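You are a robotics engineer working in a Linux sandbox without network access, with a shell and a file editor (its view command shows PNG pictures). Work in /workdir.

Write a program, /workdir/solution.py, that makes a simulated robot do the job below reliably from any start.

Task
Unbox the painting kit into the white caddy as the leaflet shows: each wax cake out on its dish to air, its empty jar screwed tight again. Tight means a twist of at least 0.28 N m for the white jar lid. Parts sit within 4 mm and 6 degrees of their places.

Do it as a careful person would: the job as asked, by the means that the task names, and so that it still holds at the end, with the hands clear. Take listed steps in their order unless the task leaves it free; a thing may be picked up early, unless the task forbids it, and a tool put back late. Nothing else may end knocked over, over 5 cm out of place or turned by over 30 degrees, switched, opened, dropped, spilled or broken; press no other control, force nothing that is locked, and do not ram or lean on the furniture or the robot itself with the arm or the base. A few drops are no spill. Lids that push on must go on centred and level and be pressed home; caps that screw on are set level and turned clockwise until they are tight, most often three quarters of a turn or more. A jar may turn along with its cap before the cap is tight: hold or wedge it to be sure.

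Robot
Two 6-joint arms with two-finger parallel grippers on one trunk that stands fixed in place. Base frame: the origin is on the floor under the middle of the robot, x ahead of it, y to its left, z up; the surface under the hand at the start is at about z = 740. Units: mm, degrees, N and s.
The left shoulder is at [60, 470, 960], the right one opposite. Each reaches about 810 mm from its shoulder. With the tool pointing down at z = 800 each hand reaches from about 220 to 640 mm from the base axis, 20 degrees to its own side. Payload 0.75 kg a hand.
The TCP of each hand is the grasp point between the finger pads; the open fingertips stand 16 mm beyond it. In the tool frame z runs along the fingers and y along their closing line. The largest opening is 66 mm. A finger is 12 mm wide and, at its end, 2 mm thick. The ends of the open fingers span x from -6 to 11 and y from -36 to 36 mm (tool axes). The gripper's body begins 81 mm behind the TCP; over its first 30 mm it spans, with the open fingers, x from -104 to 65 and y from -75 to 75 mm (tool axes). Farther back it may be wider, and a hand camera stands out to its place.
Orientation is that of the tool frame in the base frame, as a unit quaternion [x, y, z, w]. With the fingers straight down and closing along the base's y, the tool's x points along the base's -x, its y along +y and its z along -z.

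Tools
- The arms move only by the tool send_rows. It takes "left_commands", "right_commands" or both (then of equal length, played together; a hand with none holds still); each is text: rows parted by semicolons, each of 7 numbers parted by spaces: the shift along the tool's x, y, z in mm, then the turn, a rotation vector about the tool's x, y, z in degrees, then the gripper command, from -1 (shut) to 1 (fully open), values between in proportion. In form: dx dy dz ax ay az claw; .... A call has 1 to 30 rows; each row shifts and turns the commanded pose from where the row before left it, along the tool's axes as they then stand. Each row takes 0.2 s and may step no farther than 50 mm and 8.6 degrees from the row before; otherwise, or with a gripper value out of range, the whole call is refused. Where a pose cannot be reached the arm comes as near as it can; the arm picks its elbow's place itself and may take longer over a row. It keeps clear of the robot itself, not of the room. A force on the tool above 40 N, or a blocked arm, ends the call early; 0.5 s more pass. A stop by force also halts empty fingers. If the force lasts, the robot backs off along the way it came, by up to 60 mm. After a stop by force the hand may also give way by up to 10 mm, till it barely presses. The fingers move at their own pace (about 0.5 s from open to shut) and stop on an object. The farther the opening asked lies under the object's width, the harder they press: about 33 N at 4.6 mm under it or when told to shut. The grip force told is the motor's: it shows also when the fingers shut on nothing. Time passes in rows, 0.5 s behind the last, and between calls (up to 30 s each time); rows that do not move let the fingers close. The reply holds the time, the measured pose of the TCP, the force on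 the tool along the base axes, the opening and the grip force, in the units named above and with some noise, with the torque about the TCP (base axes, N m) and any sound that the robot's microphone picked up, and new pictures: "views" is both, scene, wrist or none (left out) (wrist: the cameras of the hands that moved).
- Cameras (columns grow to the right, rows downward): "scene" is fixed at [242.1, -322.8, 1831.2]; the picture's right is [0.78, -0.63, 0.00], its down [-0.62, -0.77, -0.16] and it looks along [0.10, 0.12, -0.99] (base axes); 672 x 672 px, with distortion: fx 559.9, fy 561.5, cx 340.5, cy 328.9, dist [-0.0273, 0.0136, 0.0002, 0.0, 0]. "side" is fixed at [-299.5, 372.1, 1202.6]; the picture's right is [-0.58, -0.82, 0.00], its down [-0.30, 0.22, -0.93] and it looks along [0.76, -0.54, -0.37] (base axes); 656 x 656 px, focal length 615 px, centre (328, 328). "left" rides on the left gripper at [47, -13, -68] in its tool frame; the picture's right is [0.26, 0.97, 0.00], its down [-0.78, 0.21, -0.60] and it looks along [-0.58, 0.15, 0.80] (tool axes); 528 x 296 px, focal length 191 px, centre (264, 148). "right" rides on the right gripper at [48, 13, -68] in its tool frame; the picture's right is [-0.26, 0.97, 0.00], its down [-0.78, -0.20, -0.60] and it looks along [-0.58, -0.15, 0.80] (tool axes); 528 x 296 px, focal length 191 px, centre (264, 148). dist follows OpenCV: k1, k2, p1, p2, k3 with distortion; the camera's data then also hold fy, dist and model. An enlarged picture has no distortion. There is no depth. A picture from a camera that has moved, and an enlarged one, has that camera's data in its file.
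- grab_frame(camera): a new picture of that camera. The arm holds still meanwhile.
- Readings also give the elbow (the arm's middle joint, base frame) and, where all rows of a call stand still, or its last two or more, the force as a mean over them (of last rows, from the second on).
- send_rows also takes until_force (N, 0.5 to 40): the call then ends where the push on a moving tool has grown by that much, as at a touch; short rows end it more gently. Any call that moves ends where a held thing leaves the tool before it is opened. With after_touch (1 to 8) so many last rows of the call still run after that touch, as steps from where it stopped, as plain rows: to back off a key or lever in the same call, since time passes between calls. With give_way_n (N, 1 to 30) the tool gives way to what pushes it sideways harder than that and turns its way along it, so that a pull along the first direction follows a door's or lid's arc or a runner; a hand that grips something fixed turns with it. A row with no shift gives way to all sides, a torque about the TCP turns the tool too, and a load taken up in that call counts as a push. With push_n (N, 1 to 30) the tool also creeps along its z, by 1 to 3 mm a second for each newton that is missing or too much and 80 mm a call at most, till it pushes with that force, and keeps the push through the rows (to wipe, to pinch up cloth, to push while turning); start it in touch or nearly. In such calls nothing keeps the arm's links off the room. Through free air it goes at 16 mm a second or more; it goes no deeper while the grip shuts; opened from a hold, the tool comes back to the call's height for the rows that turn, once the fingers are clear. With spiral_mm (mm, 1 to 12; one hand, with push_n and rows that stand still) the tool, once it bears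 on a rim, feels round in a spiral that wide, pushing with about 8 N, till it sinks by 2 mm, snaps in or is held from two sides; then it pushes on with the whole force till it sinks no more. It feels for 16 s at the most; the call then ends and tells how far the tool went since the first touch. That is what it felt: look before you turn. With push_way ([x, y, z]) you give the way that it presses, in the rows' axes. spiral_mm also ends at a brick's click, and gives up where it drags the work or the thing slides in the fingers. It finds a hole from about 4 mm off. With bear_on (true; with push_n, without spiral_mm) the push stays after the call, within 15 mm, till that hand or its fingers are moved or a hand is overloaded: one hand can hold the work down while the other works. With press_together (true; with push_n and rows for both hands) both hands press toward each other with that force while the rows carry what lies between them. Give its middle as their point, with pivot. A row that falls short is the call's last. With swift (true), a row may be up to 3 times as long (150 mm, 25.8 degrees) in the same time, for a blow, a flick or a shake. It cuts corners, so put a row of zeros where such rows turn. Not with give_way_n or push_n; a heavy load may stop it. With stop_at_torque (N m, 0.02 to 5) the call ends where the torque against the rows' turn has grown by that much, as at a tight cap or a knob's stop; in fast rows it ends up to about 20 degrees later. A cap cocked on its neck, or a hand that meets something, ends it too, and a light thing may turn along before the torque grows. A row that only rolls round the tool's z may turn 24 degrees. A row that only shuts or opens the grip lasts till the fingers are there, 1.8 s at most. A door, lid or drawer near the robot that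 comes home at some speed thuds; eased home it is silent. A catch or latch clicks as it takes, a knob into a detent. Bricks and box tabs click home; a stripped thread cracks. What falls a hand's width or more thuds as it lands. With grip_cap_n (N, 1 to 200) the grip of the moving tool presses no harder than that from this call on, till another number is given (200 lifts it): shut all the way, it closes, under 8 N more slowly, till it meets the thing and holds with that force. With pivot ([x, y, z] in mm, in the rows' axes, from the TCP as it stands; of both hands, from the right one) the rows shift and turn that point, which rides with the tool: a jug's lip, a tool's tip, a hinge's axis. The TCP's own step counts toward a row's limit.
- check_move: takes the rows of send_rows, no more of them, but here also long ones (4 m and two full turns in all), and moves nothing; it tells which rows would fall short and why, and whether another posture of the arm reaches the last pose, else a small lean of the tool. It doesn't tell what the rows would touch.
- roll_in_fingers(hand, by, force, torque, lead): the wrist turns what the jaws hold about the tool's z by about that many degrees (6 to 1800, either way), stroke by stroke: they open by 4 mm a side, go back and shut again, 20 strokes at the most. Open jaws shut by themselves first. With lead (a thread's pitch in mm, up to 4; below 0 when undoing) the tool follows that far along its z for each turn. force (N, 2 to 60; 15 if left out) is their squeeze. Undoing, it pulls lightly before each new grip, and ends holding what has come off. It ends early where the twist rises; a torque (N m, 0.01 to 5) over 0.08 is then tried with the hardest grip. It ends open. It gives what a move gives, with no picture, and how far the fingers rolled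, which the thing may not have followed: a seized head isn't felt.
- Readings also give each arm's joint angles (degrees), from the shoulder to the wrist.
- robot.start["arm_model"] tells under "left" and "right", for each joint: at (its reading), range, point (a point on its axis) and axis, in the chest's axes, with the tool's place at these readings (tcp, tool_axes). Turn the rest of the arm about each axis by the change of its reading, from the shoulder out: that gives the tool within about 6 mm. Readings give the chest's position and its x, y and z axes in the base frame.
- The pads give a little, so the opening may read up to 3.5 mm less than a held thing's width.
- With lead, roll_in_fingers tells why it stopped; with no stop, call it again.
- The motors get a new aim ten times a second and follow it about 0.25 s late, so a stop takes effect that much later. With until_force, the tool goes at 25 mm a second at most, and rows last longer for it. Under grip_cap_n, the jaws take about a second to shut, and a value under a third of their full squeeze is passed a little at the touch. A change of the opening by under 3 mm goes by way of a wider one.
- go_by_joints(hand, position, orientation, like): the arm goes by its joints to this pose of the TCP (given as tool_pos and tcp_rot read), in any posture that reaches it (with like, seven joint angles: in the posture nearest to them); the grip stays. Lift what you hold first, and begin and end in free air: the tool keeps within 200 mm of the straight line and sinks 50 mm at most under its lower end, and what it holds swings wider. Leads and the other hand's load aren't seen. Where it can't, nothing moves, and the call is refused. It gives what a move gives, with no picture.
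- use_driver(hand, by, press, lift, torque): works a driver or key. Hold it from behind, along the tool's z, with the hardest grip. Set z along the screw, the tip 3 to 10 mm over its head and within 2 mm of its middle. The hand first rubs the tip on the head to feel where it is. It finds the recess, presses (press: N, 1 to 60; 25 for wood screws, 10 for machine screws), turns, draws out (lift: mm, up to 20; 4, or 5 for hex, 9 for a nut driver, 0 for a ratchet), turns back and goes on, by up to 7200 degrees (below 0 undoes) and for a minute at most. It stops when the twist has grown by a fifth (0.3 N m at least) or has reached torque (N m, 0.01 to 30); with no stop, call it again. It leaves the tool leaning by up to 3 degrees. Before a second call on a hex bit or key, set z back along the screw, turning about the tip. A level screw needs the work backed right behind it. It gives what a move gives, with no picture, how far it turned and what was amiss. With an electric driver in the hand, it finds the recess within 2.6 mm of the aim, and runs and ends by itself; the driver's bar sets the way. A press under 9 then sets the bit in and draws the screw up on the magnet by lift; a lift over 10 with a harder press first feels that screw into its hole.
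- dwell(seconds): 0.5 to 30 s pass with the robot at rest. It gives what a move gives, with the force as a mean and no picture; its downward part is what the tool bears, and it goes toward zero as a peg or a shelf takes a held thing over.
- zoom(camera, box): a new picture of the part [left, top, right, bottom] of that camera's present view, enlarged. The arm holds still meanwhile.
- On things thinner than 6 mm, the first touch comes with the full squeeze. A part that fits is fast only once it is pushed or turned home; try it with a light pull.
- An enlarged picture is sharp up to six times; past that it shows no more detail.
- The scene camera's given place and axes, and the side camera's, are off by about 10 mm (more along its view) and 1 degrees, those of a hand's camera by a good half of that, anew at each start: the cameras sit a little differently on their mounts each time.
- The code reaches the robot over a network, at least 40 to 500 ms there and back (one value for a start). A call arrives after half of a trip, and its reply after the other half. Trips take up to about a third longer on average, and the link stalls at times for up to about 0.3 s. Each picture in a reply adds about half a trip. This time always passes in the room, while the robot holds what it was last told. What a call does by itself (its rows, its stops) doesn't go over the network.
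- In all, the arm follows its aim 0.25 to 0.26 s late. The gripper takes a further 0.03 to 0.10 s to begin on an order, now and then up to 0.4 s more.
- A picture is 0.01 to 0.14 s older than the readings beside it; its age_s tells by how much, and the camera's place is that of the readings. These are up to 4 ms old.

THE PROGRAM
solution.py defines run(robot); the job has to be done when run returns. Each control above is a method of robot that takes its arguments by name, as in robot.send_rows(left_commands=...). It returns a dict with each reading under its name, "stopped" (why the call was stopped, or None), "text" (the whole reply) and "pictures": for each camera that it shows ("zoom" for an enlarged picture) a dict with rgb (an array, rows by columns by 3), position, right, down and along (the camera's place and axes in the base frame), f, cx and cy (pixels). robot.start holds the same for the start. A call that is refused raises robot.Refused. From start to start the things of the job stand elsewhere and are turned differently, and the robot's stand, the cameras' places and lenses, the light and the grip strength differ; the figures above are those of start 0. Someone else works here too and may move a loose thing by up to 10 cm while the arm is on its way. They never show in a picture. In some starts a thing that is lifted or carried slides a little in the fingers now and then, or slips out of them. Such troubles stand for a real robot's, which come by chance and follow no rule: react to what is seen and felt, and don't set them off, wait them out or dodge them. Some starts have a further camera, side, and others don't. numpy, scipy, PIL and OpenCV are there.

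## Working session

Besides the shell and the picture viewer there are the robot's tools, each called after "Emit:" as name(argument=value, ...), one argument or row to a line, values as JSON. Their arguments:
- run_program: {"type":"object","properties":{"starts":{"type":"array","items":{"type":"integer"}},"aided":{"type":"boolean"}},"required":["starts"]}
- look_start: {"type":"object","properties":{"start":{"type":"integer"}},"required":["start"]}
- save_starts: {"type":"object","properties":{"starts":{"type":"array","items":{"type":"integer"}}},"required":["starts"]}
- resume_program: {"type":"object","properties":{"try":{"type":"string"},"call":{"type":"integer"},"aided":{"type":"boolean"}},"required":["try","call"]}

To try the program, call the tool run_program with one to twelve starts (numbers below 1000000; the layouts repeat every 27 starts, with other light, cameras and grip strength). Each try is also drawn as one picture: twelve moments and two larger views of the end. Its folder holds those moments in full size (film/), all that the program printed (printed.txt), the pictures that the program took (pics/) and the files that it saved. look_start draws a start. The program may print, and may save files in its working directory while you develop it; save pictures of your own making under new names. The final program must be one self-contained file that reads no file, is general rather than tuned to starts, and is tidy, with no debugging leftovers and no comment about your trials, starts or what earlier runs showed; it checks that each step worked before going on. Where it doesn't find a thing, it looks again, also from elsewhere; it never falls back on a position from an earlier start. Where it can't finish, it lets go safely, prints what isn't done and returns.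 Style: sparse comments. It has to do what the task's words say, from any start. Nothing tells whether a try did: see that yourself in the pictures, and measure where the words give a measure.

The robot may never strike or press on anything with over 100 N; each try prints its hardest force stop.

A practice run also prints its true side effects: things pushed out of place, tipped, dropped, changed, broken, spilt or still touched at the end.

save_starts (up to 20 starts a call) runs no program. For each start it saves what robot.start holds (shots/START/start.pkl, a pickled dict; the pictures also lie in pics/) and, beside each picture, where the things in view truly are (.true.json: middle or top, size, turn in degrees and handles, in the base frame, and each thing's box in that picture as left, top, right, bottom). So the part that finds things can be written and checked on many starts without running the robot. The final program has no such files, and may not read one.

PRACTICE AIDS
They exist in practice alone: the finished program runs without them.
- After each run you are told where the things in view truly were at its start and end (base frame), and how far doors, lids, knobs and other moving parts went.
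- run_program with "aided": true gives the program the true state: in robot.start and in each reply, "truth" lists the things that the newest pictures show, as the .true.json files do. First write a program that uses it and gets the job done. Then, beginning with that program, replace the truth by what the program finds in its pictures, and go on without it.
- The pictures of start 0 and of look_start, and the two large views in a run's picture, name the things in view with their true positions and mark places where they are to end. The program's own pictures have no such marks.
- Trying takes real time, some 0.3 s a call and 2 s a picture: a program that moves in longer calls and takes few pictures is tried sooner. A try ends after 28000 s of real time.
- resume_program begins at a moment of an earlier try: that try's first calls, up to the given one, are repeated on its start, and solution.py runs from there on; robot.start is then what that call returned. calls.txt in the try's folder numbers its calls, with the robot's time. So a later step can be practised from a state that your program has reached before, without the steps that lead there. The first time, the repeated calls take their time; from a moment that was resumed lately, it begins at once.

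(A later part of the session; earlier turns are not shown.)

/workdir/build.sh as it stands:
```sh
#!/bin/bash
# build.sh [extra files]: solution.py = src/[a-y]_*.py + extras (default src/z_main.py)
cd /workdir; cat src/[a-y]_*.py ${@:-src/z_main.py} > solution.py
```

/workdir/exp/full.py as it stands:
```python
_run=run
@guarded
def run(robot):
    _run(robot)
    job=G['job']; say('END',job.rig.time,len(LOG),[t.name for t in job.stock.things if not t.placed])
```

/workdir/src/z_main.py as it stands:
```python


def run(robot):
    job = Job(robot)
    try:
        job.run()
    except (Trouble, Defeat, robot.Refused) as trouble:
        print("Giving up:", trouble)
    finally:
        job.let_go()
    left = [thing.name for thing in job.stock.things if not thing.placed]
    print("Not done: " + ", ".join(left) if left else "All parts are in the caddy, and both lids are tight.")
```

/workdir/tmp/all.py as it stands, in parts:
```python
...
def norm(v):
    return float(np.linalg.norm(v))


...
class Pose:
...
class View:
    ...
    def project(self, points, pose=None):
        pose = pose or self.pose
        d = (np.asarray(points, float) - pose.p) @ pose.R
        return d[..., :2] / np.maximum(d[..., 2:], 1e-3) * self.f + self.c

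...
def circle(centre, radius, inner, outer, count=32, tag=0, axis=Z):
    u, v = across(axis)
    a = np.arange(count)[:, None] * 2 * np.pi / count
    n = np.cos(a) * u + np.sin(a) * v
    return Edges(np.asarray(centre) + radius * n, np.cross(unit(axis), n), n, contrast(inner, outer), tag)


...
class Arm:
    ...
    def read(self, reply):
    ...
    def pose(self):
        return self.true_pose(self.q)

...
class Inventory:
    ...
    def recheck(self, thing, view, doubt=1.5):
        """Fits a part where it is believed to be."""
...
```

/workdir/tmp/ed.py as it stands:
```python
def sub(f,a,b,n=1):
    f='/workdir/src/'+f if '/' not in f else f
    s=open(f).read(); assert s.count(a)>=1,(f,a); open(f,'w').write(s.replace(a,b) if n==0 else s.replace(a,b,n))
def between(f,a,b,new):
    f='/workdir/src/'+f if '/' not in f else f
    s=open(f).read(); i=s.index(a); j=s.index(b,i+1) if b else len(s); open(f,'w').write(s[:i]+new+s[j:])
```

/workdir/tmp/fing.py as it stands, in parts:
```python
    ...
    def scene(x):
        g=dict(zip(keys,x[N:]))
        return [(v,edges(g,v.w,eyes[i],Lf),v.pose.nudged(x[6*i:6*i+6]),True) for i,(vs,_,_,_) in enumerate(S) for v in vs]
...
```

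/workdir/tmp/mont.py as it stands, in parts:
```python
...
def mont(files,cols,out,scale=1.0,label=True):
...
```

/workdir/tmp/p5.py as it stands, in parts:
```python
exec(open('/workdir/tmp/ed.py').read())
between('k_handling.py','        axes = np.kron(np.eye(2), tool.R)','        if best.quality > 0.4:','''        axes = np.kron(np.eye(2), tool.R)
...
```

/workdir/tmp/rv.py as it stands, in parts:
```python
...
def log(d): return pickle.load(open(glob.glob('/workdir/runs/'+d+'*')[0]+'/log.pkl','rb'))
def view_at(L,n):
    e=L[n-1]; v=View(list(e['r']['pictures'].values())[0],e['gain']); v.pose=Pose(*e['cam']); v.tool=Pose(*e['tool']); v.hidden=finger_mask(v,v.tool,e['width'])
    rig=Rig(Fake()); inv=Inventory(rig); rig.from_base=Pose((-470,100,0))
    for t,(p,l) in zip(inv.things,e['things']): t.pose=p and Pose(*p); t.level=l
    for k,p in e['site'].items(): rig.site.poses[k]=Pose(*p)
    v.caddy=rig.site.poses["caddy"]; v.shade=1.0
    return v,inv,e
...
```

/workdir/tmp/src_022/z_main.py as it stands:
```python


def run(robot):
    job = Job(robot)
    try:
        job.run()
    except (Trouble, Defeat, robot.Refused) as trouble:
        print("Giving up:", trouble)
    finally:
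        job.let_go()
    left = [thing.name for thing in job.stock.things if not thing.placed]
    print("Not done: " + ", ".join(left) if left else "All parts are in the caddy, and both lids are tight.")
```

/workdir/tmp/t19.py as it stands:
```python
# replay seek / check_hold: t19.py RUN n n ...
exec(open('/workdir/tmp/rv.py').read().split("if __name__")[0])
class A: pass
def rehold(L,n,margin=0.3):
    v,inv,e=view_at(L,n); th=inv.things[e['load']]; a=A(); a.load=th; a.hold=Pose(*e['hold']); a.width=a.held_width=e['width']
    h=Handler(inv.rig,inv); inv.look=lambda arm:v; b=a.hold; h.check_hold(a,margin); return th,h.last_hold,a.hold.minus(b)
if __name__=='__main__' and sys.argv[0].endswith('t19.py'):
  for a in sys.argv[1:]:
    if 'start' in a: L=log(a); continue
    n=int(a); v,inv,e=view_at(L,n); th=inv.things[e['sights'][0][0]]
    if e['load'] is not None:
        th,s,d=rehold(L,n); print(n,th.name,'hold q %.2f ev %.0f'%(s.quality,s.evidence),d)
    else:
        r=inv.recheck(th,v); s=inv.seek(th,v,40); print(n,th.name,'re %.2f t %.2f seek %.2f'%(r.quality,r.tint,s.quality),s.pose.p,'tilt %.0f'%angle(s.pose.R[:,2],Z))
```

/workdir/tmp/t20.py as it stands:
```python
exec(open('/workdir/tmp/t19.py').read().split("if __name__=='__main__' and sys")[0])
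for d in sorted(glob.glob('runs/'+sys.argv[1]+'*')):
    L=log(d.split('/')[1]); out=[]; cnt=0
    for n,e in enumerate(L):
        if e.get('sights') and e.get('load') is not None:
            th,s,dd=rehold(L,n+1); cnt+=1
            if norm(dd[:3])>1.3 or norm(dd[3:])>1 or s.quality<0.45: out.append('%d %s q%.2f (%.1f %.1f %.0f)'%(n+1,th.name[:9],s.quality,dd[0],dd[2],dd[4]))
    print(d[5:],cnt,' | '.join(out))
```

View /workdir/tmp/m.png

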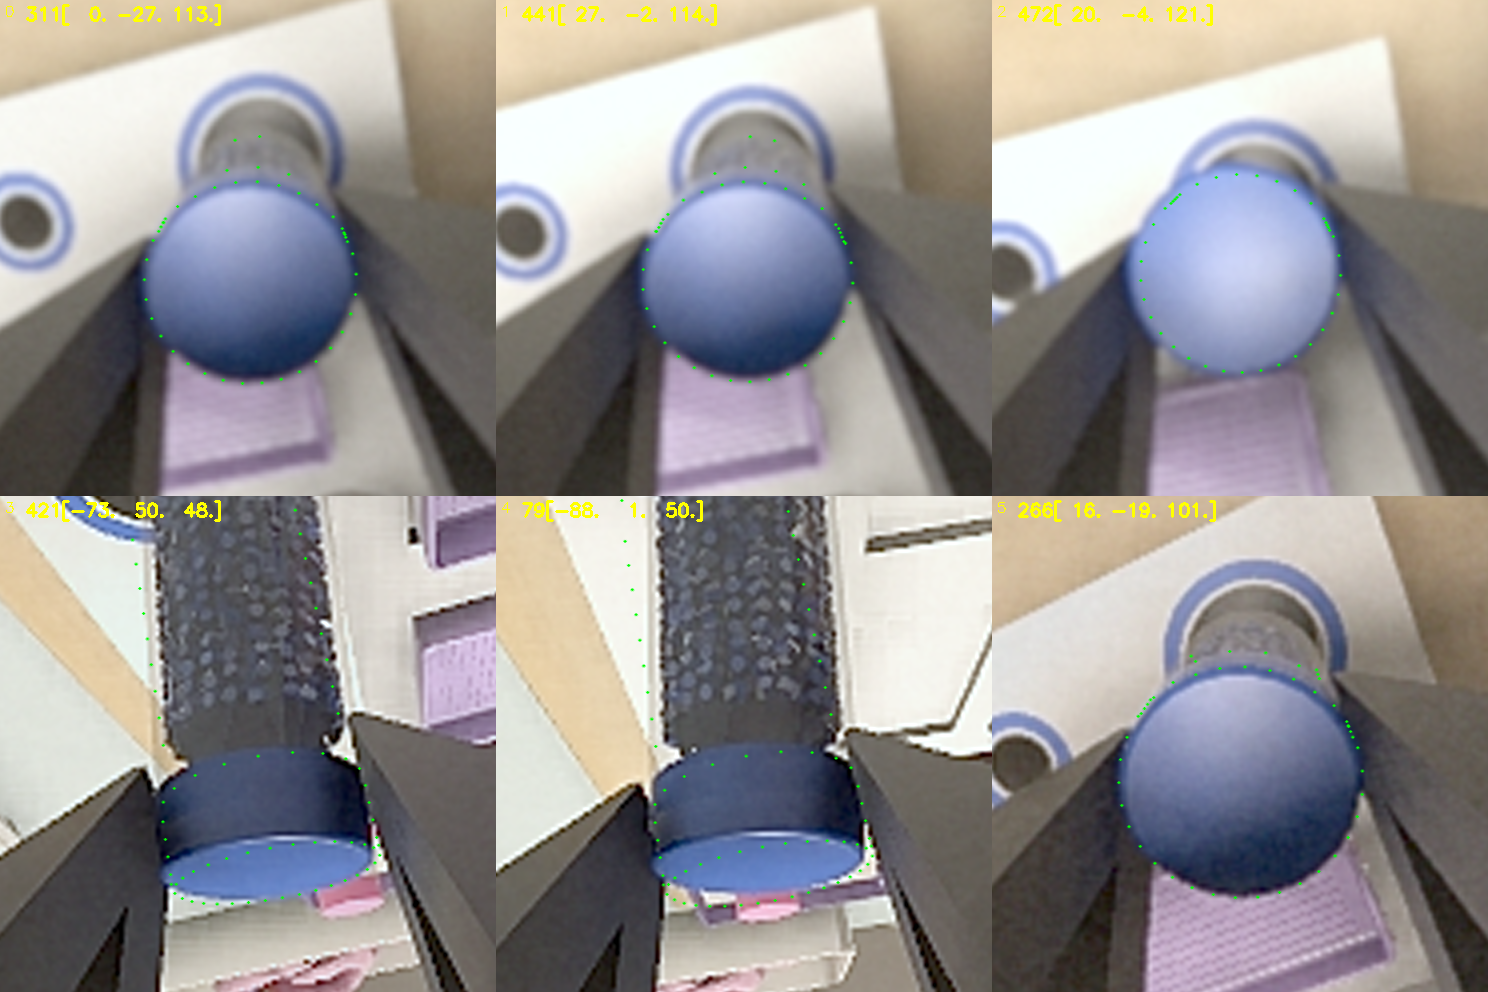

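```bash
cd /workdir && cat src/b_edges.py; cat tmp/rv.py
```

```text
# ---------------------------------------------------------------- pictures and edge fitting

WHITE = vec(225, 225, 220)
WOOD = vec(190, 155, 100)
CREAM = vec(215, 200, 175)
PURPLE = vec(85, 58, 110)
LILAC = vec(175, 135, 195)
BLACK = vec(35, 35, 35)
SHADE = vec(140, 140, 135)
GREEN = vec(175, 190, 185)
RING = {"pink": vec(240, 140, 185), "blue": vec(65, 105, 205)}
PLASTIC = {"pink": vec(235, 115, 165), "blue": vec(35, 85, 200)}
WAX = {"pink": vec(240, 110, 115), "blue": vec(70, 140, 215)}
HUE = "hue"
FINE, ROUGH, CREASE = 1, 2, 3


class View:
    """A picture without distortion; pose takes camera axes (right, down, along) to the base frame."""

    def __init__(self, pic, gain=1.0):
        rgb = np.ascontiguousarray(pic["rgb"])
        self.f, self.c = float(pic["f"]), vec(pic["cx"] - 0.5, pic["cy"] - 0.5)
        if pic.get("dist") is not None:
            K = np.array([[self.f, 0, self.c[0]], [0, pic.get("fy", self.f), self.c[1]], [0, 0, 1]])
            square = K.copy()
            square[1, 1] = self.f
            rgb = cv2.undistort(rgb, K, np.asarray(pic["dist"], float), None, square)
        self.img = (rgb * gain).astype(np.float32)
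        self.size = vec(rgb.shape[1], rgb.shape[0])
        u, _, vt = np.linalg.svd(np.stack([pic["right"], pic["down"], pic["along"]], 1))
        self.told = Pose(pic["position"], u @ vt)
        self.pose = self.told
        self.hidden = np.zeros(rgb.shape[:2], np.float32)
        self.tints, self.chroma, self.shade, self.caddy = {}, None, 0.0, Pose()

    def tint(self, thing):
        if thing.name not in self.tints:
            self.chroma = self.chroma or chroma(self.img)
            self.tints[thing.name] = thing.tint(*self.chroma, self.shade).astype(np.float32)
        return self.tints[thing.name]

    def project(self, points, pose=None):
        pose = pose or self.pose
        d = (np.asarray(points, float) - pose.p) @ pose.R
        return d[..., :2] / np.maximum(d[..., 2:], 1e-3) * self.f + self.c

    def inside(self, uv, margin=3):
        return ((uv > margin) & (uv < self.size - 1 - margin)).all(-1)

    def open_at(self, uv):
        return self.inside(uv, 4) & (self.sample(uv, self.hidden) < 0.5)

    def sample(self, uv, img=None):
        uv = np.clip(np.asarray(uv), -1e4, 1e4).astype(np.float32)
        img = self.img if img is None else img
        grid = np.resize(uv, (uv.size // 2048 + 1, min(uv.size // 2 + 1, 1024), 2))
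        out = cv2.remap(img, grid, None, cv2.INTER_LINEAR, borderMode=cv2.BORDER_REPLICATE)
        return out.reshape(-1, *img.shape[2:])[:uv.size // 2].reshape(uv.shape[:-1] + img.shape[2:])

    def scale(self, point):
        """Pixels per millimetre at a point."""
        return self.f / max((np.asarray(point) - self.pose.p) @ self.pose.R[:, 2], 1.0)


class Edges:
    """Points on edges, with tangent t, outward direction n and the step in log colour along n."""

    def __init__(self, p, t, n, step, tag=0):
        self.p = np.asarray(p, float).reshape(-1, 3)
        self.t, self.n, self.step = (np.broadcast_to(a, self.p.shape).astype(float) for a in (t, n, step))
        self.tag = np.broadcast_to(tag, len(self.p)).copy()

    def __len__(self):
        return len(self.p)

    def __getitem__(self, k):
        return Edges(self.p[k], self.t[k], self.n[k], self.step[k], self.tag[k])

    def __add__(self, other):
        return join([self, other])

    def moved(self, pose):
        return Edges(pose(self.p), self.t @ pose.R.T, self.n @ pose.R.T, self.step, self.tag)


def join(parts):
    return Edges(*(np.concatenate([getattr(e, k) for e in parts]) for k in ("p", "t", "n", "step", "tag")))


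def contrast(inner, outer):
    """Colour step across an edge. With no outer colour any step will do; with HUE, light and shade don't count."""
    if outer is HUE:
        step = contrast(inner, vec(195, 188, 172))
        return step - step.mean()
    return np.zeros(3) if outer is None else np.log((outer + 10) / (inner + 10))


def circle(centre, radius, inner, outer, count=32, tag=0, axis=Z):
    u, v = across(axis)
    a = np.arange(count)[:, None] * 2 * np.pi / count
    n = np.cos(a) * u + np.sin(a) * v
    return Edges(np.asarray(centre) + radius * n, np.cross(unit(axis), n), n, contrast(inner, outer), tag)


def segment(a, b, out, inner, outer, count, tag=0):
    a, b = np.asarray(a, float), np.asarray(b, float)
    s = (np.arange(count)[:, None] + 1.0) / (count + 1)
    return Edges(a + s * (b - a), unit(b - a), out, contrast(inner, outer), tag)


def rectangle(centre, hx, hy, inner, outer, gap=5.0, tag=0, trim=0.0):
    parts = []
    for out, along, reach, half in ((X, Y, hx, hy), (-X, Y, hx, hy), (Y, X, hy, hx), (-Y, X, hy, hx)):
        mid, half = np.asarray(centre) + out * reach, half - trim
        parts.append(segment(mid - along * half, mid + along * half, out, inner, outer, max(3, int(2 * half / gap)), tag))
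    return join(parts)


def image_normals(view, e, pose=None):
    uv = view.project(e.p, pose)
    t = unit(view.project(e.p + 0.2 * e.t, pose) - uv)
    n = np.stack([t[:, 1], -t[:, 0]], 1)
    n *= np.where(((view.project(e.p + 0.2 * e.n, pose) - uv) * n).sum(1) < 0, -1, 1)[:, None]
    return uv, t, n


def match_edges(view, e, reach, pose=None):
    """For each model edge point, the best edge across it: image point, normal, weight, and whether it is in view."""
    uv, t, n = image_normals(view, e, pose)
    s = np.arange(-np.ceil(reach) - 3, np.ceil(reach) + 3.01, 0.5)
    line = uv[:, None] + s[None, :, None] * n[:, None]
    profile = sum(view.sample(line + k * t[:, None]) for k in (-1, 0, 1)) / 3
    level = np.log(profile + 10)
    step = level[:, 6:] - level[:, :-6]
    want = unit(e.step)[:, None]
    along = (step * want).sum(2)
    rest = step - along[..., None] * want
    size = np.linalg.norm(e.step, axis=1)[:, None]
    by_hue = (np.abs(e.step.sum(1, keepdims=True)) < 1e-6) & (size > 0)
    stray = np.linalg.norm(rest - np.where(by_hue, 1.0, 0.6)[..., None] * rest.mean(2, keepdims=True), axis=2)
    rise = profile[:, 5:-1] - profile[:, 1:-5]
    sharp = np.where(by_hue, (rise * want).sum(2), np.linalg.norm(rise, axis=2))
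    free = np.linalg.norm(step, axis=2)
    score = np.where(size > 0, np.minimum(along, 1.3 * size) - np.where(by_hue, 0.25, 0.7) * stray, np.minimum(free, 0.5))
    peak = np.zeros_like(sharp, bool)
    peak[:, 1:-1] = (sharp[:, 1:-1] >= sharp[:, :-2]) & (sharp[:, 1:-1] > sharp[:, 2:])
    s = s[3:-3]
    peak &= np.abs(s) <= reach + 0.5
    peak &= view.sample(line[:, 3:-3], view.hidden) < 0.5
    rated = np.where(peak, score * (1 - 0.5 * (s / (reach + 1)) ** 2), -1)
    k, rows = np.clip(rated.argmax(1), 1, len(s) - 2), np.arange(len(e))
    a, b, c = sharp[rows, k - 1], sharp[rows, k], sharp[rows, k + 1]
    offset = s[k] + 0.5 * np.clip(0.5 * (a - c) / np.minimum(a - 2 * b + c, -1e-6), -1, 1)
    seen = view.open_at(uv)
    weight = np.clip(score[rows, k] / np.maximum(0.4 * size[:, 0], 0.12), 0, 1) * (rated[rows, k] > 0.05) * seen
    return uv + offset[:, None] * n, n, weight, seen


class Fit:
    """Result of fit_edges: parameters, their covariance, and the share of the edges in view that were found."""

    def __init__(self, x, cov, found, seen, tags):
        self.x, self.cov, self.found, self.seen, self.tags = x, cov, found, seen, tags
        self.count = int(found.sum())
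        self.share = self.count / max(seen.sum(), 1)


def fit_edges(scene, x, spread, reaches=(6, 4, 2.5, 2), prior=None, noise=1.2):
    """Adjusts x till the edges lie on those of the pictures; scene(x) lists (view, edges, camera pose, in sight)."""
    x = np.array(x, float)
    centre = x.copy() if prior is None else np.asarray(prior, float)
    spread = np.asarray(spread, float)
    pull = np.diag(spread ** -2.0) if spread.ndim == 1 else np.linalg.inv(spread)

    def points(x):
        return np.concatenate([v.project(e.p, pose) for v, e, pose, _ in scene(x)])

    for reach in reaches:
        now = scene(x)
        found = [match_edges(v, e, reach, pose) for v, e, pose, _ in now]
        target, n, weight, seen = (np.concatenate(a) for a in zip(*found))
        sight = np.concatenate([np.broadcast_to(s, len(e)) for _, e, _, s in now])
        tags = np.concatenate([e.tag for _, e, _, _ in now])
        slack = np.where(tags == ROUGH, 1.8, 1.0)
        weight, seen, uv = weight * sight, seen & sight, points(x)
        J = np.stack([((points(x + 0.02 * d) - uv) * n).sum(1) / 0.02 for d in np.eye(len(x))], 1)
        gap = ((target - uv) * n).sum(1)
        dx = np.zeros(len(x))
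        for width in np.geomspace(reach, max(0.2 * reach, 0.6), 6):
            w = weight / (1 + ((gap - J @ dx) / (width * slack)) ** 2) ** 2 / (noise * slack) ** 2
            info = J.T @ (J * w[:, None]) + pull
            dx = np.linalg.solve(info, J.T @ (w * gap) + pull @ (centre - x))
        x = x + dx
    return Fit(x, np.linalg.inv(info), (weight > 0.3) & (np.abs(gap - J @ dx) < 1.2 * slack), seen, tags)
# replay helpers: log(d), view_at(L,n) -> (view, inv)
exec(open('/workdir/tmp/lib.py').read())
class Fake:
    def __init__(s): s.start=pickle.load(open('/workdir/shots/0/start.pkl','rb'))
def log(d): return pickle.load(open(glob.glob('/workdir/runs/'+d+'*')[0]+'/log.pkl','rb'))
def view_at(L,n):
    e=L[n-1]; v=View(list(e['r']['pictures'].values())[0],e['gain']); v.pose=Pose(*e['cam']); v.tool=Pose(*e['tool']); v.hidden=finger_mask(v,v.tool,e['width'])
    rig=Rig(Fake()); inv=Inventory(rig); rig.from_base=Pose((-470,100,0))
    for t,(p,l) in zip(inv.things,e['things']): t.pose=p and Pose(*p); t.level=l
    for k,p in e['site'].items(): rig.site.poses[k]=Pose(*p)
    v.caddy=rig.site.poses["caddy"]; v.shade=1.0
    return v,inv,e
def overlay(L,n,k=2,site=False):
    v,inv,e=view_at(L,n); im=draw(v,np.zeros((0,3)),k=k)
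    for i,p in e.get('sights',[]):
        p=Pose(*p); th=inv.things[i]; draw(v,th.outline(p.inv()(v.pose.p)).moved(p),k=k,im=im)
    if site: ed=inv.rig.site.edges(v); draw(v,ed,k=k,im=im,ok=np.zeros(len(ed),bool))
    cv2.putText(im,str(n),(5,20),0,0.7,(255,255,0),2)
    return im
if __name__=='__main__' and len(sys.argv)>2 and sys.argv[0].endswith('rv.py'):
    ims=[]
    for a in sys.argv[1:]:
        if 'start' in a: L=log(a)
        else: ims.append(overlay(L,int(a.rstrip('s')),1.5 if len(sys.argv)<7 else 1,a.endswith('s')))
    mont(ims,2 if len(ims)<5 else 3,'/workdir/tmp/m.png')
```

```bash
cd /workdir && cat > tmp/t22.py <<'EOF'
# no-slip fit detail: green found, red seen but not found, grey unseen
exec(open('/workdir/tmp/t19.py').read().split("if __name__=='__main__' and sys")[0])
_fe=fit_edges
def fit_edges(scene,*a,**k):
    global LAST
    f=_fe(scene,*a,**k); LAST=(scene(f.x)[0][1],f); return f
ims=[]
for a in sys.argv[1:]:
    if 'start' in a: L=log(a); continue
    n=int(a); v,inv,e=view_at(L,n); th,s,d=rehold(L,n,2.0); ed,f=LAST
    print(n,th.name,'q %.2f share %.2f tint %.2f'%(s.quality,s.share,s.tint),d.round(1))
    c=v.project(s.pose(Z*min(10,th.half))); r=62; k=4
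    x0,y0=int(np.clip(c[0]-r,0,528-2*r)),int(np.clip(c[1]-r,0,296-2*r))
    im=cv2.resize((255*(v.img.clip(0,255)/255)**0.6).astype(np.uint8),None,fx=k,fy=k,interpolation=cv2.INTER_CUBIC)
    for uv,fo,se in zip(v.project(ed.p),f.found,f.seen): cv2.circle(im,tuple(((uv+0.5)*k).astype(int).tolist()),2,(0,255,0) if fo else (255,0,0) if se else (255,255,0),-1)
    im=np.ascontiguousarray(im[y0*k:(y0+2*r)*k,x0*k:(x0+2*r)*k]); cv2.putText(im,a,(25,20),0,0.6,(255,255,0),2); ims.append(im)
mont(ims,3,'/workdir/tmp/m.png')
EOF
python3 tmp/t22.py 022_start30 311 441 472  024_start31 266 288 024_start45 373
```

```text
311 blue tube q 0.33 share 0.33 tint 1.00 [0. 0. 0. 0. 0. 0.]
441 blue tube q 0.12 share 0.12 tint 1.00 [0. 0. 0. 0. 0. 0.]
472 blue tube q 0.40 share 0.40 tint 1.00 [-0.1 -0.  -0.1 -0.  -0.   0. ]
266 blue tube q 0.54 share 0.54 tint 1.00 [ 0.1  0.   0.1  0.  -0.   0. ]
288 blue tube q 0.55 share 0.55 tint 1.00 [-0.   0.  -0.1  0.  -0.   0. ]
373 tweezers q 0.44 share 0.44 tint 0.84 [-0.4 -0.  -0.  -0.1  0.2 -0.1]
```

View /workdir/tmp/m.png

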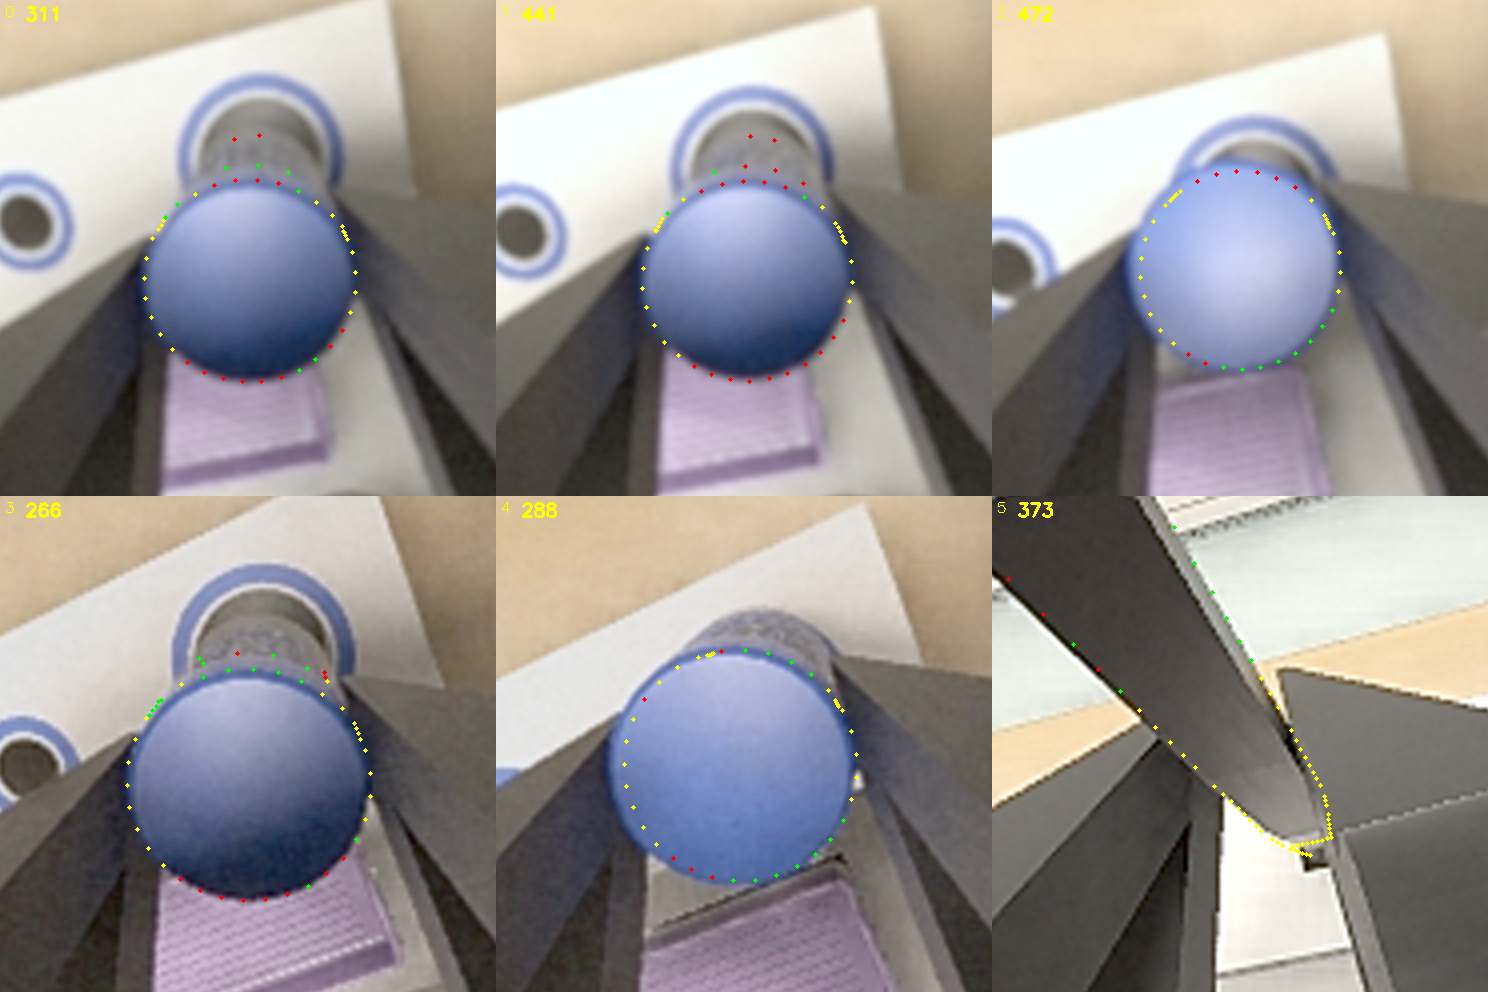

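```bash
cd /workdir && cat > tmp/t23.py <<'EOF'
# quality statistics of all logged sightings, by kind
exec(open('/workdir/tmp/t19.py').read().split("if __name__=='__main__' and sys")[0])
import collections
S=collections.defaultdict(list)
for d in sorted(glob.glob('runs/'+sys.argv[1]+'*')):
    L=log(d.split('/')[1])
    for n,e in enumerate(L):
        if not e.get('sights') or 'cam' not in e: continue
        if e.get('load') is not None:
            th,s,dd=rehold(L,n+1,2.0); S['held '+th.name].append((s.quality,norm(dd[:3])))
        else:
            v,inv,e=view_at(L,n+1); k,p=e['sights'][0]; th=inv.things[k]; th.pose=Pose(*p); th.sink=0; s=inv.recheck(th,v); S[th.name].append((s.quality,norm(s.pose.p-th.pose.p)))
for k in sorted(S):
    a=np.array(S[k]); print('%-20s n%3d q mean %.3f p10 %.2f min %.2f  shift mean %.2f max %.2f'%(k,len(a),a[:,0].mean(),np.percentile(a[:,0],10),a[:,0].min(),a[:,1].mean(),a[:,1].max()))
EOF
python3 tmp/t23.py '02[234]' > tmp/a.txt; python3 - <<'EOF'
exec(open('/workdir/tmp/ed.py').read())
sub('b_edges.py','sharp = np.where(by_hue, (rise * want).sum(2), np.linalg.norm(rise, axis=2))','sharp = by_hue * (rise * want).sum(2) + np.where(by_hue, 0.25, 1.0) * np.linalg.norm(rise, axis=2)')
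EOF
python3 tmp/t23.py '02[234]' > tmp/b.txt; paste tmp/a.txt <(cut -c26- tmp/b.txt); python3 tmp/t20.py '02[234]'; cat tmp/t7.py
```

```text
blue pen             n 43 q mean 0.631 p10 0.30 min 0.09  shift mean 0.16 max 1.24	 q mean 0.648 p10 0.23 min 0.04  shift mean 0.28 max 0.96
blue tube            n 43 q mean 0.845 p10 0.72 min 0.19  shift mean 0.11 max 0.63	 q mean 0.852 p10 0.76 min 0.18  shift mean 0.14 max 0.51
blue wax cake        n 24 q mean 0.958 p10 0.94 min 0.93  shift mean 0.09 max 0.18	 q mean 0.948 p10 0.92 min 0.85  shift mean 0.11 max 0.32
held blue pen        n 18 q mean 0.667 p10 0.58 min 0.49  shift mean 0.23 max 0.81	 q mean 0.651 p10 0.54 min 0.51  shift mean 0.22 max 0.80
held blue tube       n 42 q mean 0.710 p10 0.49 min 0.12  shift mean 0.22 max 0.81	 q mean 0.704 p10 0.52 min 0.30  shift mean 0.21 max 0.83
held blue wax cake   n 16 q mean 0.768 p10 0.67 min 0.54  shift mean 0.11 max 0.37	 q mean 0.756 p10 0.62 min 0.54  shift mean 0.13 max 0.32
held jar             n 57 q mean 0.789 p10 0.70 min 0.33  shift mean 0.25 max 1.01	 q mean 0.789 p10 0.70 min 0.33  shift mean 0.25 max 1.01
held lilac tray      n 46 q mean 0.814 p10 0.70 min 0.51  shift mean 0.25 max 1.19	 q mean 0.800 p10 0.66 min 0.53  shift mean 0.27 max 1.08
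held pink pen        n 24 q mean 0.711 p10 0.62 min 0.57  shift mean 0.16 max 0.60	 q mean 0.705 p10 0.63 min 0.45  shift mean 0.17 max 0.59
held pink tube       n 64 q mean 0.770 p10 0.65 min 0.53  shift mean 0.14 max 1.10	 q mean 0.744 p10 0.63 min 0.45  shift mean 0.13 max 1.14
held pink wax cake   n 16 q mean 0.752 p10 0.65 min 0.64  shift mean 0.14 max 0.38	 q mean 0.713 p10 0.52 min 0.52  shift mean 0.15 max 0.39
held tweezers        n 23 q mean 0.676 p10 0.46 min 0.44  shift mean 0.38 max 0.72	 q mean 0.676 p10 0.46 min 0.44  shift mean 0.38 max 0.72
jar                  n 61 q mean 0.914 p10 0.84 min 0.81  shift mean 0.11 max 0.31	 q mean 0.914 p10 0.84 min 0.81  shift mean 0.11 max 0.31
lilac tray           n 73 q mean 0.893 p10 0.80 min 0.56  shift mean 0.08 max 0.42	 q mean 0.859 p10 0.72 min 0.56  shift mean 0.25 max 1.53
pink pen             n 43 q mean 0.830 p10 0.72 min 0.44  shift mean 0.14 max 0.58	 q mean 0.828 p10 0.72 min 0.42  shift mean 0.17 max 0.78
pink tube            n153 q mean 0.461 p10 0.00 min 0.00  shift mean 0.15 max 1.29	 q mean 0.440 p10 0.00 min 0.00  shift mean 0.21 max 1.45
pink wax cake        n 30 q mean 0.945 p10 0.92 min 0.89  shift mean 0.19 max 1.11	 q mean 0.877 p10 0.73 min 0.64  shift mean 0.24 max 1.27
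tweezers             n 33 q mean 0.849 p10 0.76 min 0.74  shift mean 0.38 max 1.03	 q mean 0.849 p10 0.76 min 0.74  shift mean 0.38 max 1.03
022_start27 52 
022_start29 44 295 jar q0.86 (3.7 -0.1 7)
022_start30 38 460 blue tube q0.81 (2.3 -2.6 3) | 472 blue tube q0.84 (-2.0 -5.6 -12) | 577 blue pen q0.82 (1.1 0.8 -3)
022_start32 36 421 blue tube q0.91 (-1.1 2.0 -3) | 434 blue tube q0.91 (-1.2 1.8 -2)
023_start27 10 86 pink pen q0.45 (-0.2 -0.1 0)
023_start32 12 79 blue tube q0.89 (0.1 1.5 -3) | 81 blue tube q0.90 (-0.3 1.3 -2)
023_start33 10 
023_start35 10 
024_start29 8 
024_start31 27 
024_start39 32 
024_start45 27 373 tweezers q0.44 (-0.4 -0.0 0)
__name__='x'; exec(open('/workdir/tmp/t2.py').read()); import time
class Fake:
    def __init__(s,d): s.start=pickle.load(open('shots/0/start.pkl','rb'))
def offline(d):
    rig=Rig(Fake(d)); s=int(d.split('start')[1]); rig.from_base=Pose(-caddy_of(s)); inv=Inventory(rig); v=mosaic_of(d)
    inv.overhead.mosaic=lambda: v; inv.overhead.refine=lambda v:None
    return rig,inv,v
def err(th,T):
    c=[t for t in T if t.name==th.name]
    if th.pose is None: return 'MISSING'
    if not c: return 'none'
    pose=th.pose; t=min(c,key=lambda t:norm(t.pose.p-pose.p)); tilt=angle(pose.R[:,2],Z)
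    return f"d{np.round(pose.p-t.pose.p,1)} tilt {tilt:.0f}/{t.t['tilt']}" if norm(pose.p-t.pose.p)>2 or abs(tilt-t.t['tilt'])>3 else ''
if sys.argv[1]=='survey':
  for d in sys.argv[2:]:
    rig,inv,v=offline(d); T=survey_truth(d); t0=time.time(); inv.survey()
    print(d[-7:],f'{time.time()-t0:.0f}s',*[f'{t.name}: {err(t,T)};' for t in inv.things if err(t,T)],[(n,p.p) for n,p in rig.site.poses.items() if p is not FIXTURES[n][0]])
    pickle.dump(([(t.pose and (t.pose.p,t.pose.R),t.level) for t in inv.things],inv.planner.foreign),open(d+'/inv.pkl','wb'))
    im=u8(cv2.resize(v.img,None,fx=.25,fy=.25,interpolation=cv2.INTER_AREA)); g=np.argwhere((inv.planner.foreign>0)&(inv.planner.foreign<6))*4-FIELD
    for u in (v.project(np.c_[g,np.full(len(g),740)])/4).astype(int): cv2.circle(im,tuple(u.tolist()),1,(255,0,0),-1)
    show(im,'f'+d[-2:])
def loaded(d):
    rig,inv,v=offline(d); P,F=pickle.load(open(d+'/inv.pkl','rb')); inv.planner.foreign=F
    for t,(p,l) in zip(inv.things,P): t.pose=p and Pose(*p); t.level=l
    return rig,inv
def tilt(T): return f"{angle(T.R[:,2],-Z)*np.sign(T.R[2,0]):.0f}"
if sys.argv[1]=='plan':
  for d in sys.argv[2:]:
    rig,inv=loaded(d); P=inv.planner; t0=time.time(); out=[]
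    for th in inv.things:
        for k in range(4):
            if th.pose is None or th.placed: break
            m=P.next_transfer(th)
            if m is None: out.append(th.name+' NONE'); break
            out.append(f"{m.thing.name[0]}{m.thing.noun.split()[-1]}:{m.arm.name[0].upper()}{tilt(m.pick.tool)}/{tilt(m.drop.tool)}{'' if m.final else '>'} {m.pick.cost:.0f}+{m.drop.cost:.0f}")
            m.thing.pose=m.goal; m.thing.placed=m.final; m.thing.level=True
    print(d[-7:],caddy_of(int(d[-2:]))[:2],f'{time.time()-t0:.0f}s',' | '.join(out))
```

```bash
cd /workdir && python3 - <<'EOF'
exec(open('/workdir/tmp/ed.py').read())
sub('b_edges.py','np.where(by_hue, 0.25, 1.0) * np.linalg.norm(rise, axis=2)','np.where(by_hue, 0.4 * np.maximum(want[..., 0] - 0.2, 0), 1.0) * np.linalg.norm(rise, axis=2)')
EOF
python3 tmp/t23.py '02[234]' > tmp/b.txt; paste tmp/a.txt <(cut -c26- tmp/b.txt) | grep "blue\|tray"; python3 tmp/t20.py '02[234]'; python3 tmp/t22.py 022_start30 311 441 460 472 577 022_start32 434
```

```text
blue pen             n 43 q mean 0.631 p10 0.30 min 0.09  shift mean 0.16 max 1.24	 q mean 0.660 p10 0.28 min 0.07  shift mean 0.28 max 1.02
blue tube            n 43 q mean 0.845 p10 0.72 min 0.19  shift mean 0.11 max 0.63	 q mean 0.853 p10 0.76 min 0.23  shift mean 0.14 max 0.52
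blue wax cake        n 24 q mean 0.958 p10 0.94 min 0.93  shift mean 0.09 max 0.18	 q mean 0.949 p10 0.92 min 0.85  shift mean 0.11 max 0.27
held blue pen        n 18 q mean 0.667 p10 0.58 min 0.49  shift mean 0.23 max 0.81	 q mean 0.648 p10 0.54 min 0.45  shift mean 0.22 max 0.80
held blue tube       n 42 q mean 0.710 p10 0.49 min 0.12  shift mean 0.22 max 0.81	 q mean 0.709 p10 0.52 min 0.40  shift mean 0.21 max 0.83
held blue wax cake   n 16 q mean 0.768 p10 0.67 min 0.54  shift mean 0.11 max 0.37	 q mean 0.761 p10 0.64 min 0.54  shift mean 0.13 max 0.33
held lilac tray      n 46 q mean 0.814 p10 0.70 min 0.51  shift mean 0.25 max 1.19	 q mean 0.814 p10 0.70 min 0.51  shift mean 0.25 max 1.19
lilac tray           n 73 q mean 0.893 p10 0.80 min 0.56  shift mean 0.08 max 0.42	 q mean 0.893 p10 0.80 min 0.56  shift mean 0.08 max 0.42
022_start27 52 
022_start29 44 295 jar q0.86 (3.7 -0.1 7)
022_start30 38 472 blue tube q0.84 (-1.9 -5.7 -12) | 577 blue pen q0.82 (1.1 0.8 -3)
022_start32 36 421 blue tube q0.91 (-1.1 2.0 -3) | 434 blue tube q0.91 (-0.6 0.6 -3)
023_start27 10 
023_start32 12 79 blue tube q0.89 (0.3 0.9 -3) | 81 blue tube q0.90 (-0.3 1.3 -2)
023_start33 10 
023_start35 10 
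024_start29 8 
024_start31 27 
024_start39 32 
024_start45 27 373 tweezers q0.44 (-0.4 -0.0 0)
311 blue tube q 0.61 share 0.61 tint 1.00 [ 0.1  0.   0.1 -0.  -0.  -0. ]
441 blue tube q 0.64 share 0.64 tint 1.00 [ 0.2  0.   0.2  0.  -0.   0. ]
460 blue tube q 0.51 share 0.51 tint 1.00 [-0.2 -0.  -0.1 -0.  -0.  -0. ]
472 blue tube q 0.40 share 0.40 tint 1.00 [ 0. -0. -0. -0. -0.  0.]
577 blue pen q 0.45 share 0.45 tint 1.00 [ 0. -0.  0.  0. -0.  0.]
434 blue tube q 0.57 share 0.57 tint 0.89 [ 0.   0.1  0.1 -0.1 -0.   0. ]
```

View /workdir/tmp/m.png

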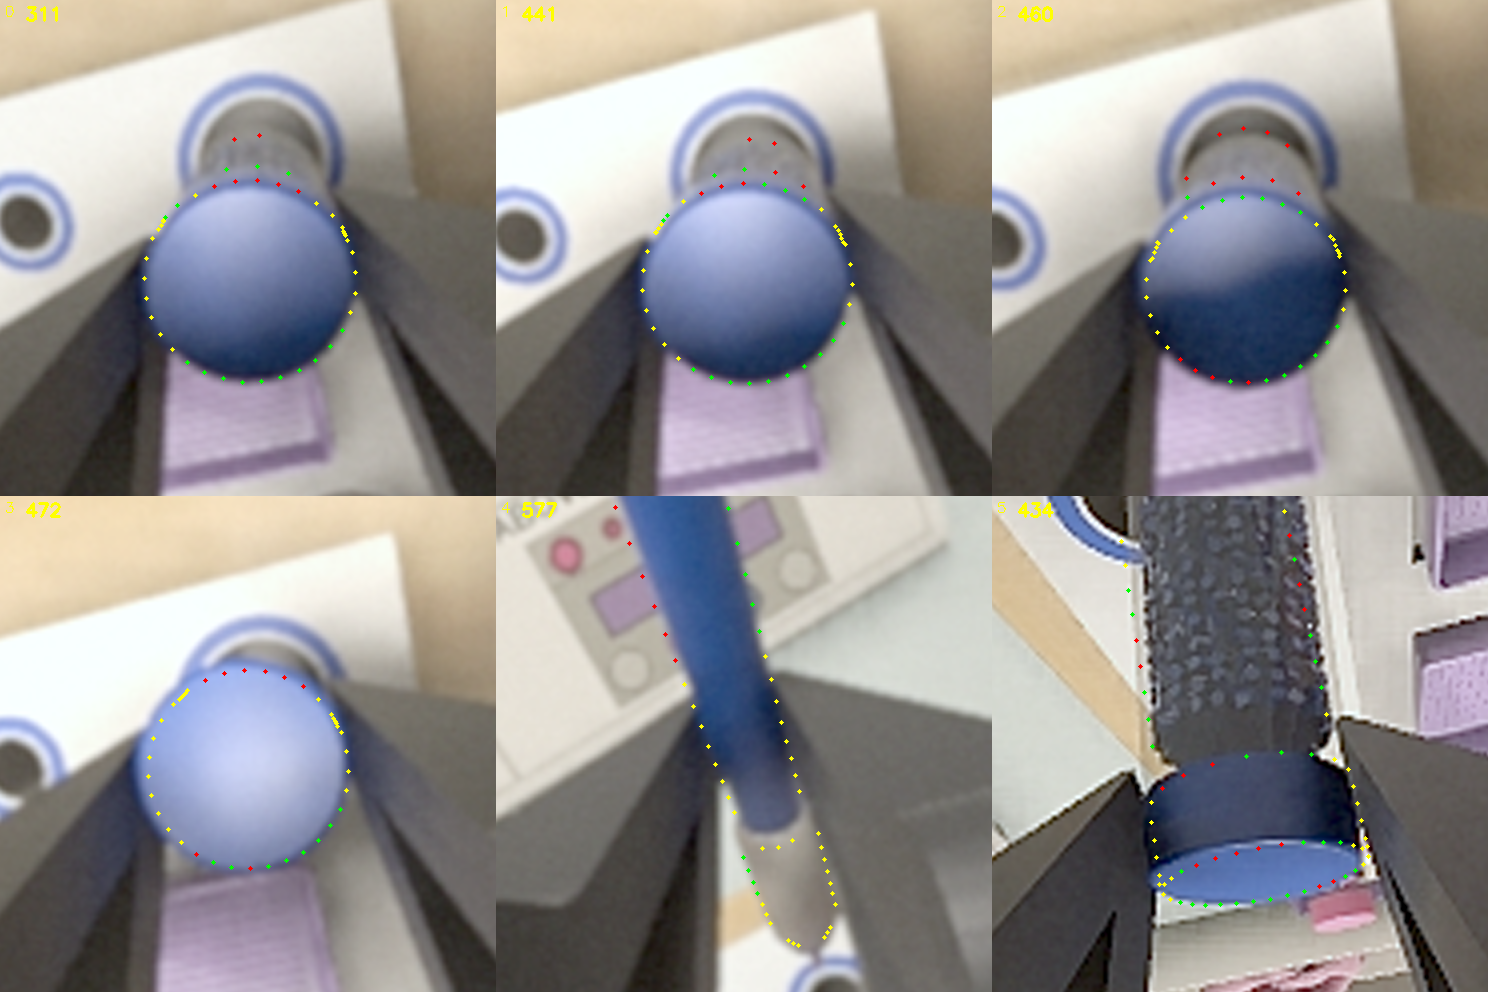

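```bash
cd /workdir && ./build.sh src/z_main.py exp/dbg.py exp/full.py && python3 -c "import ast;ast.parse(open('solution.py').read())"
```

```text
(no output)
```

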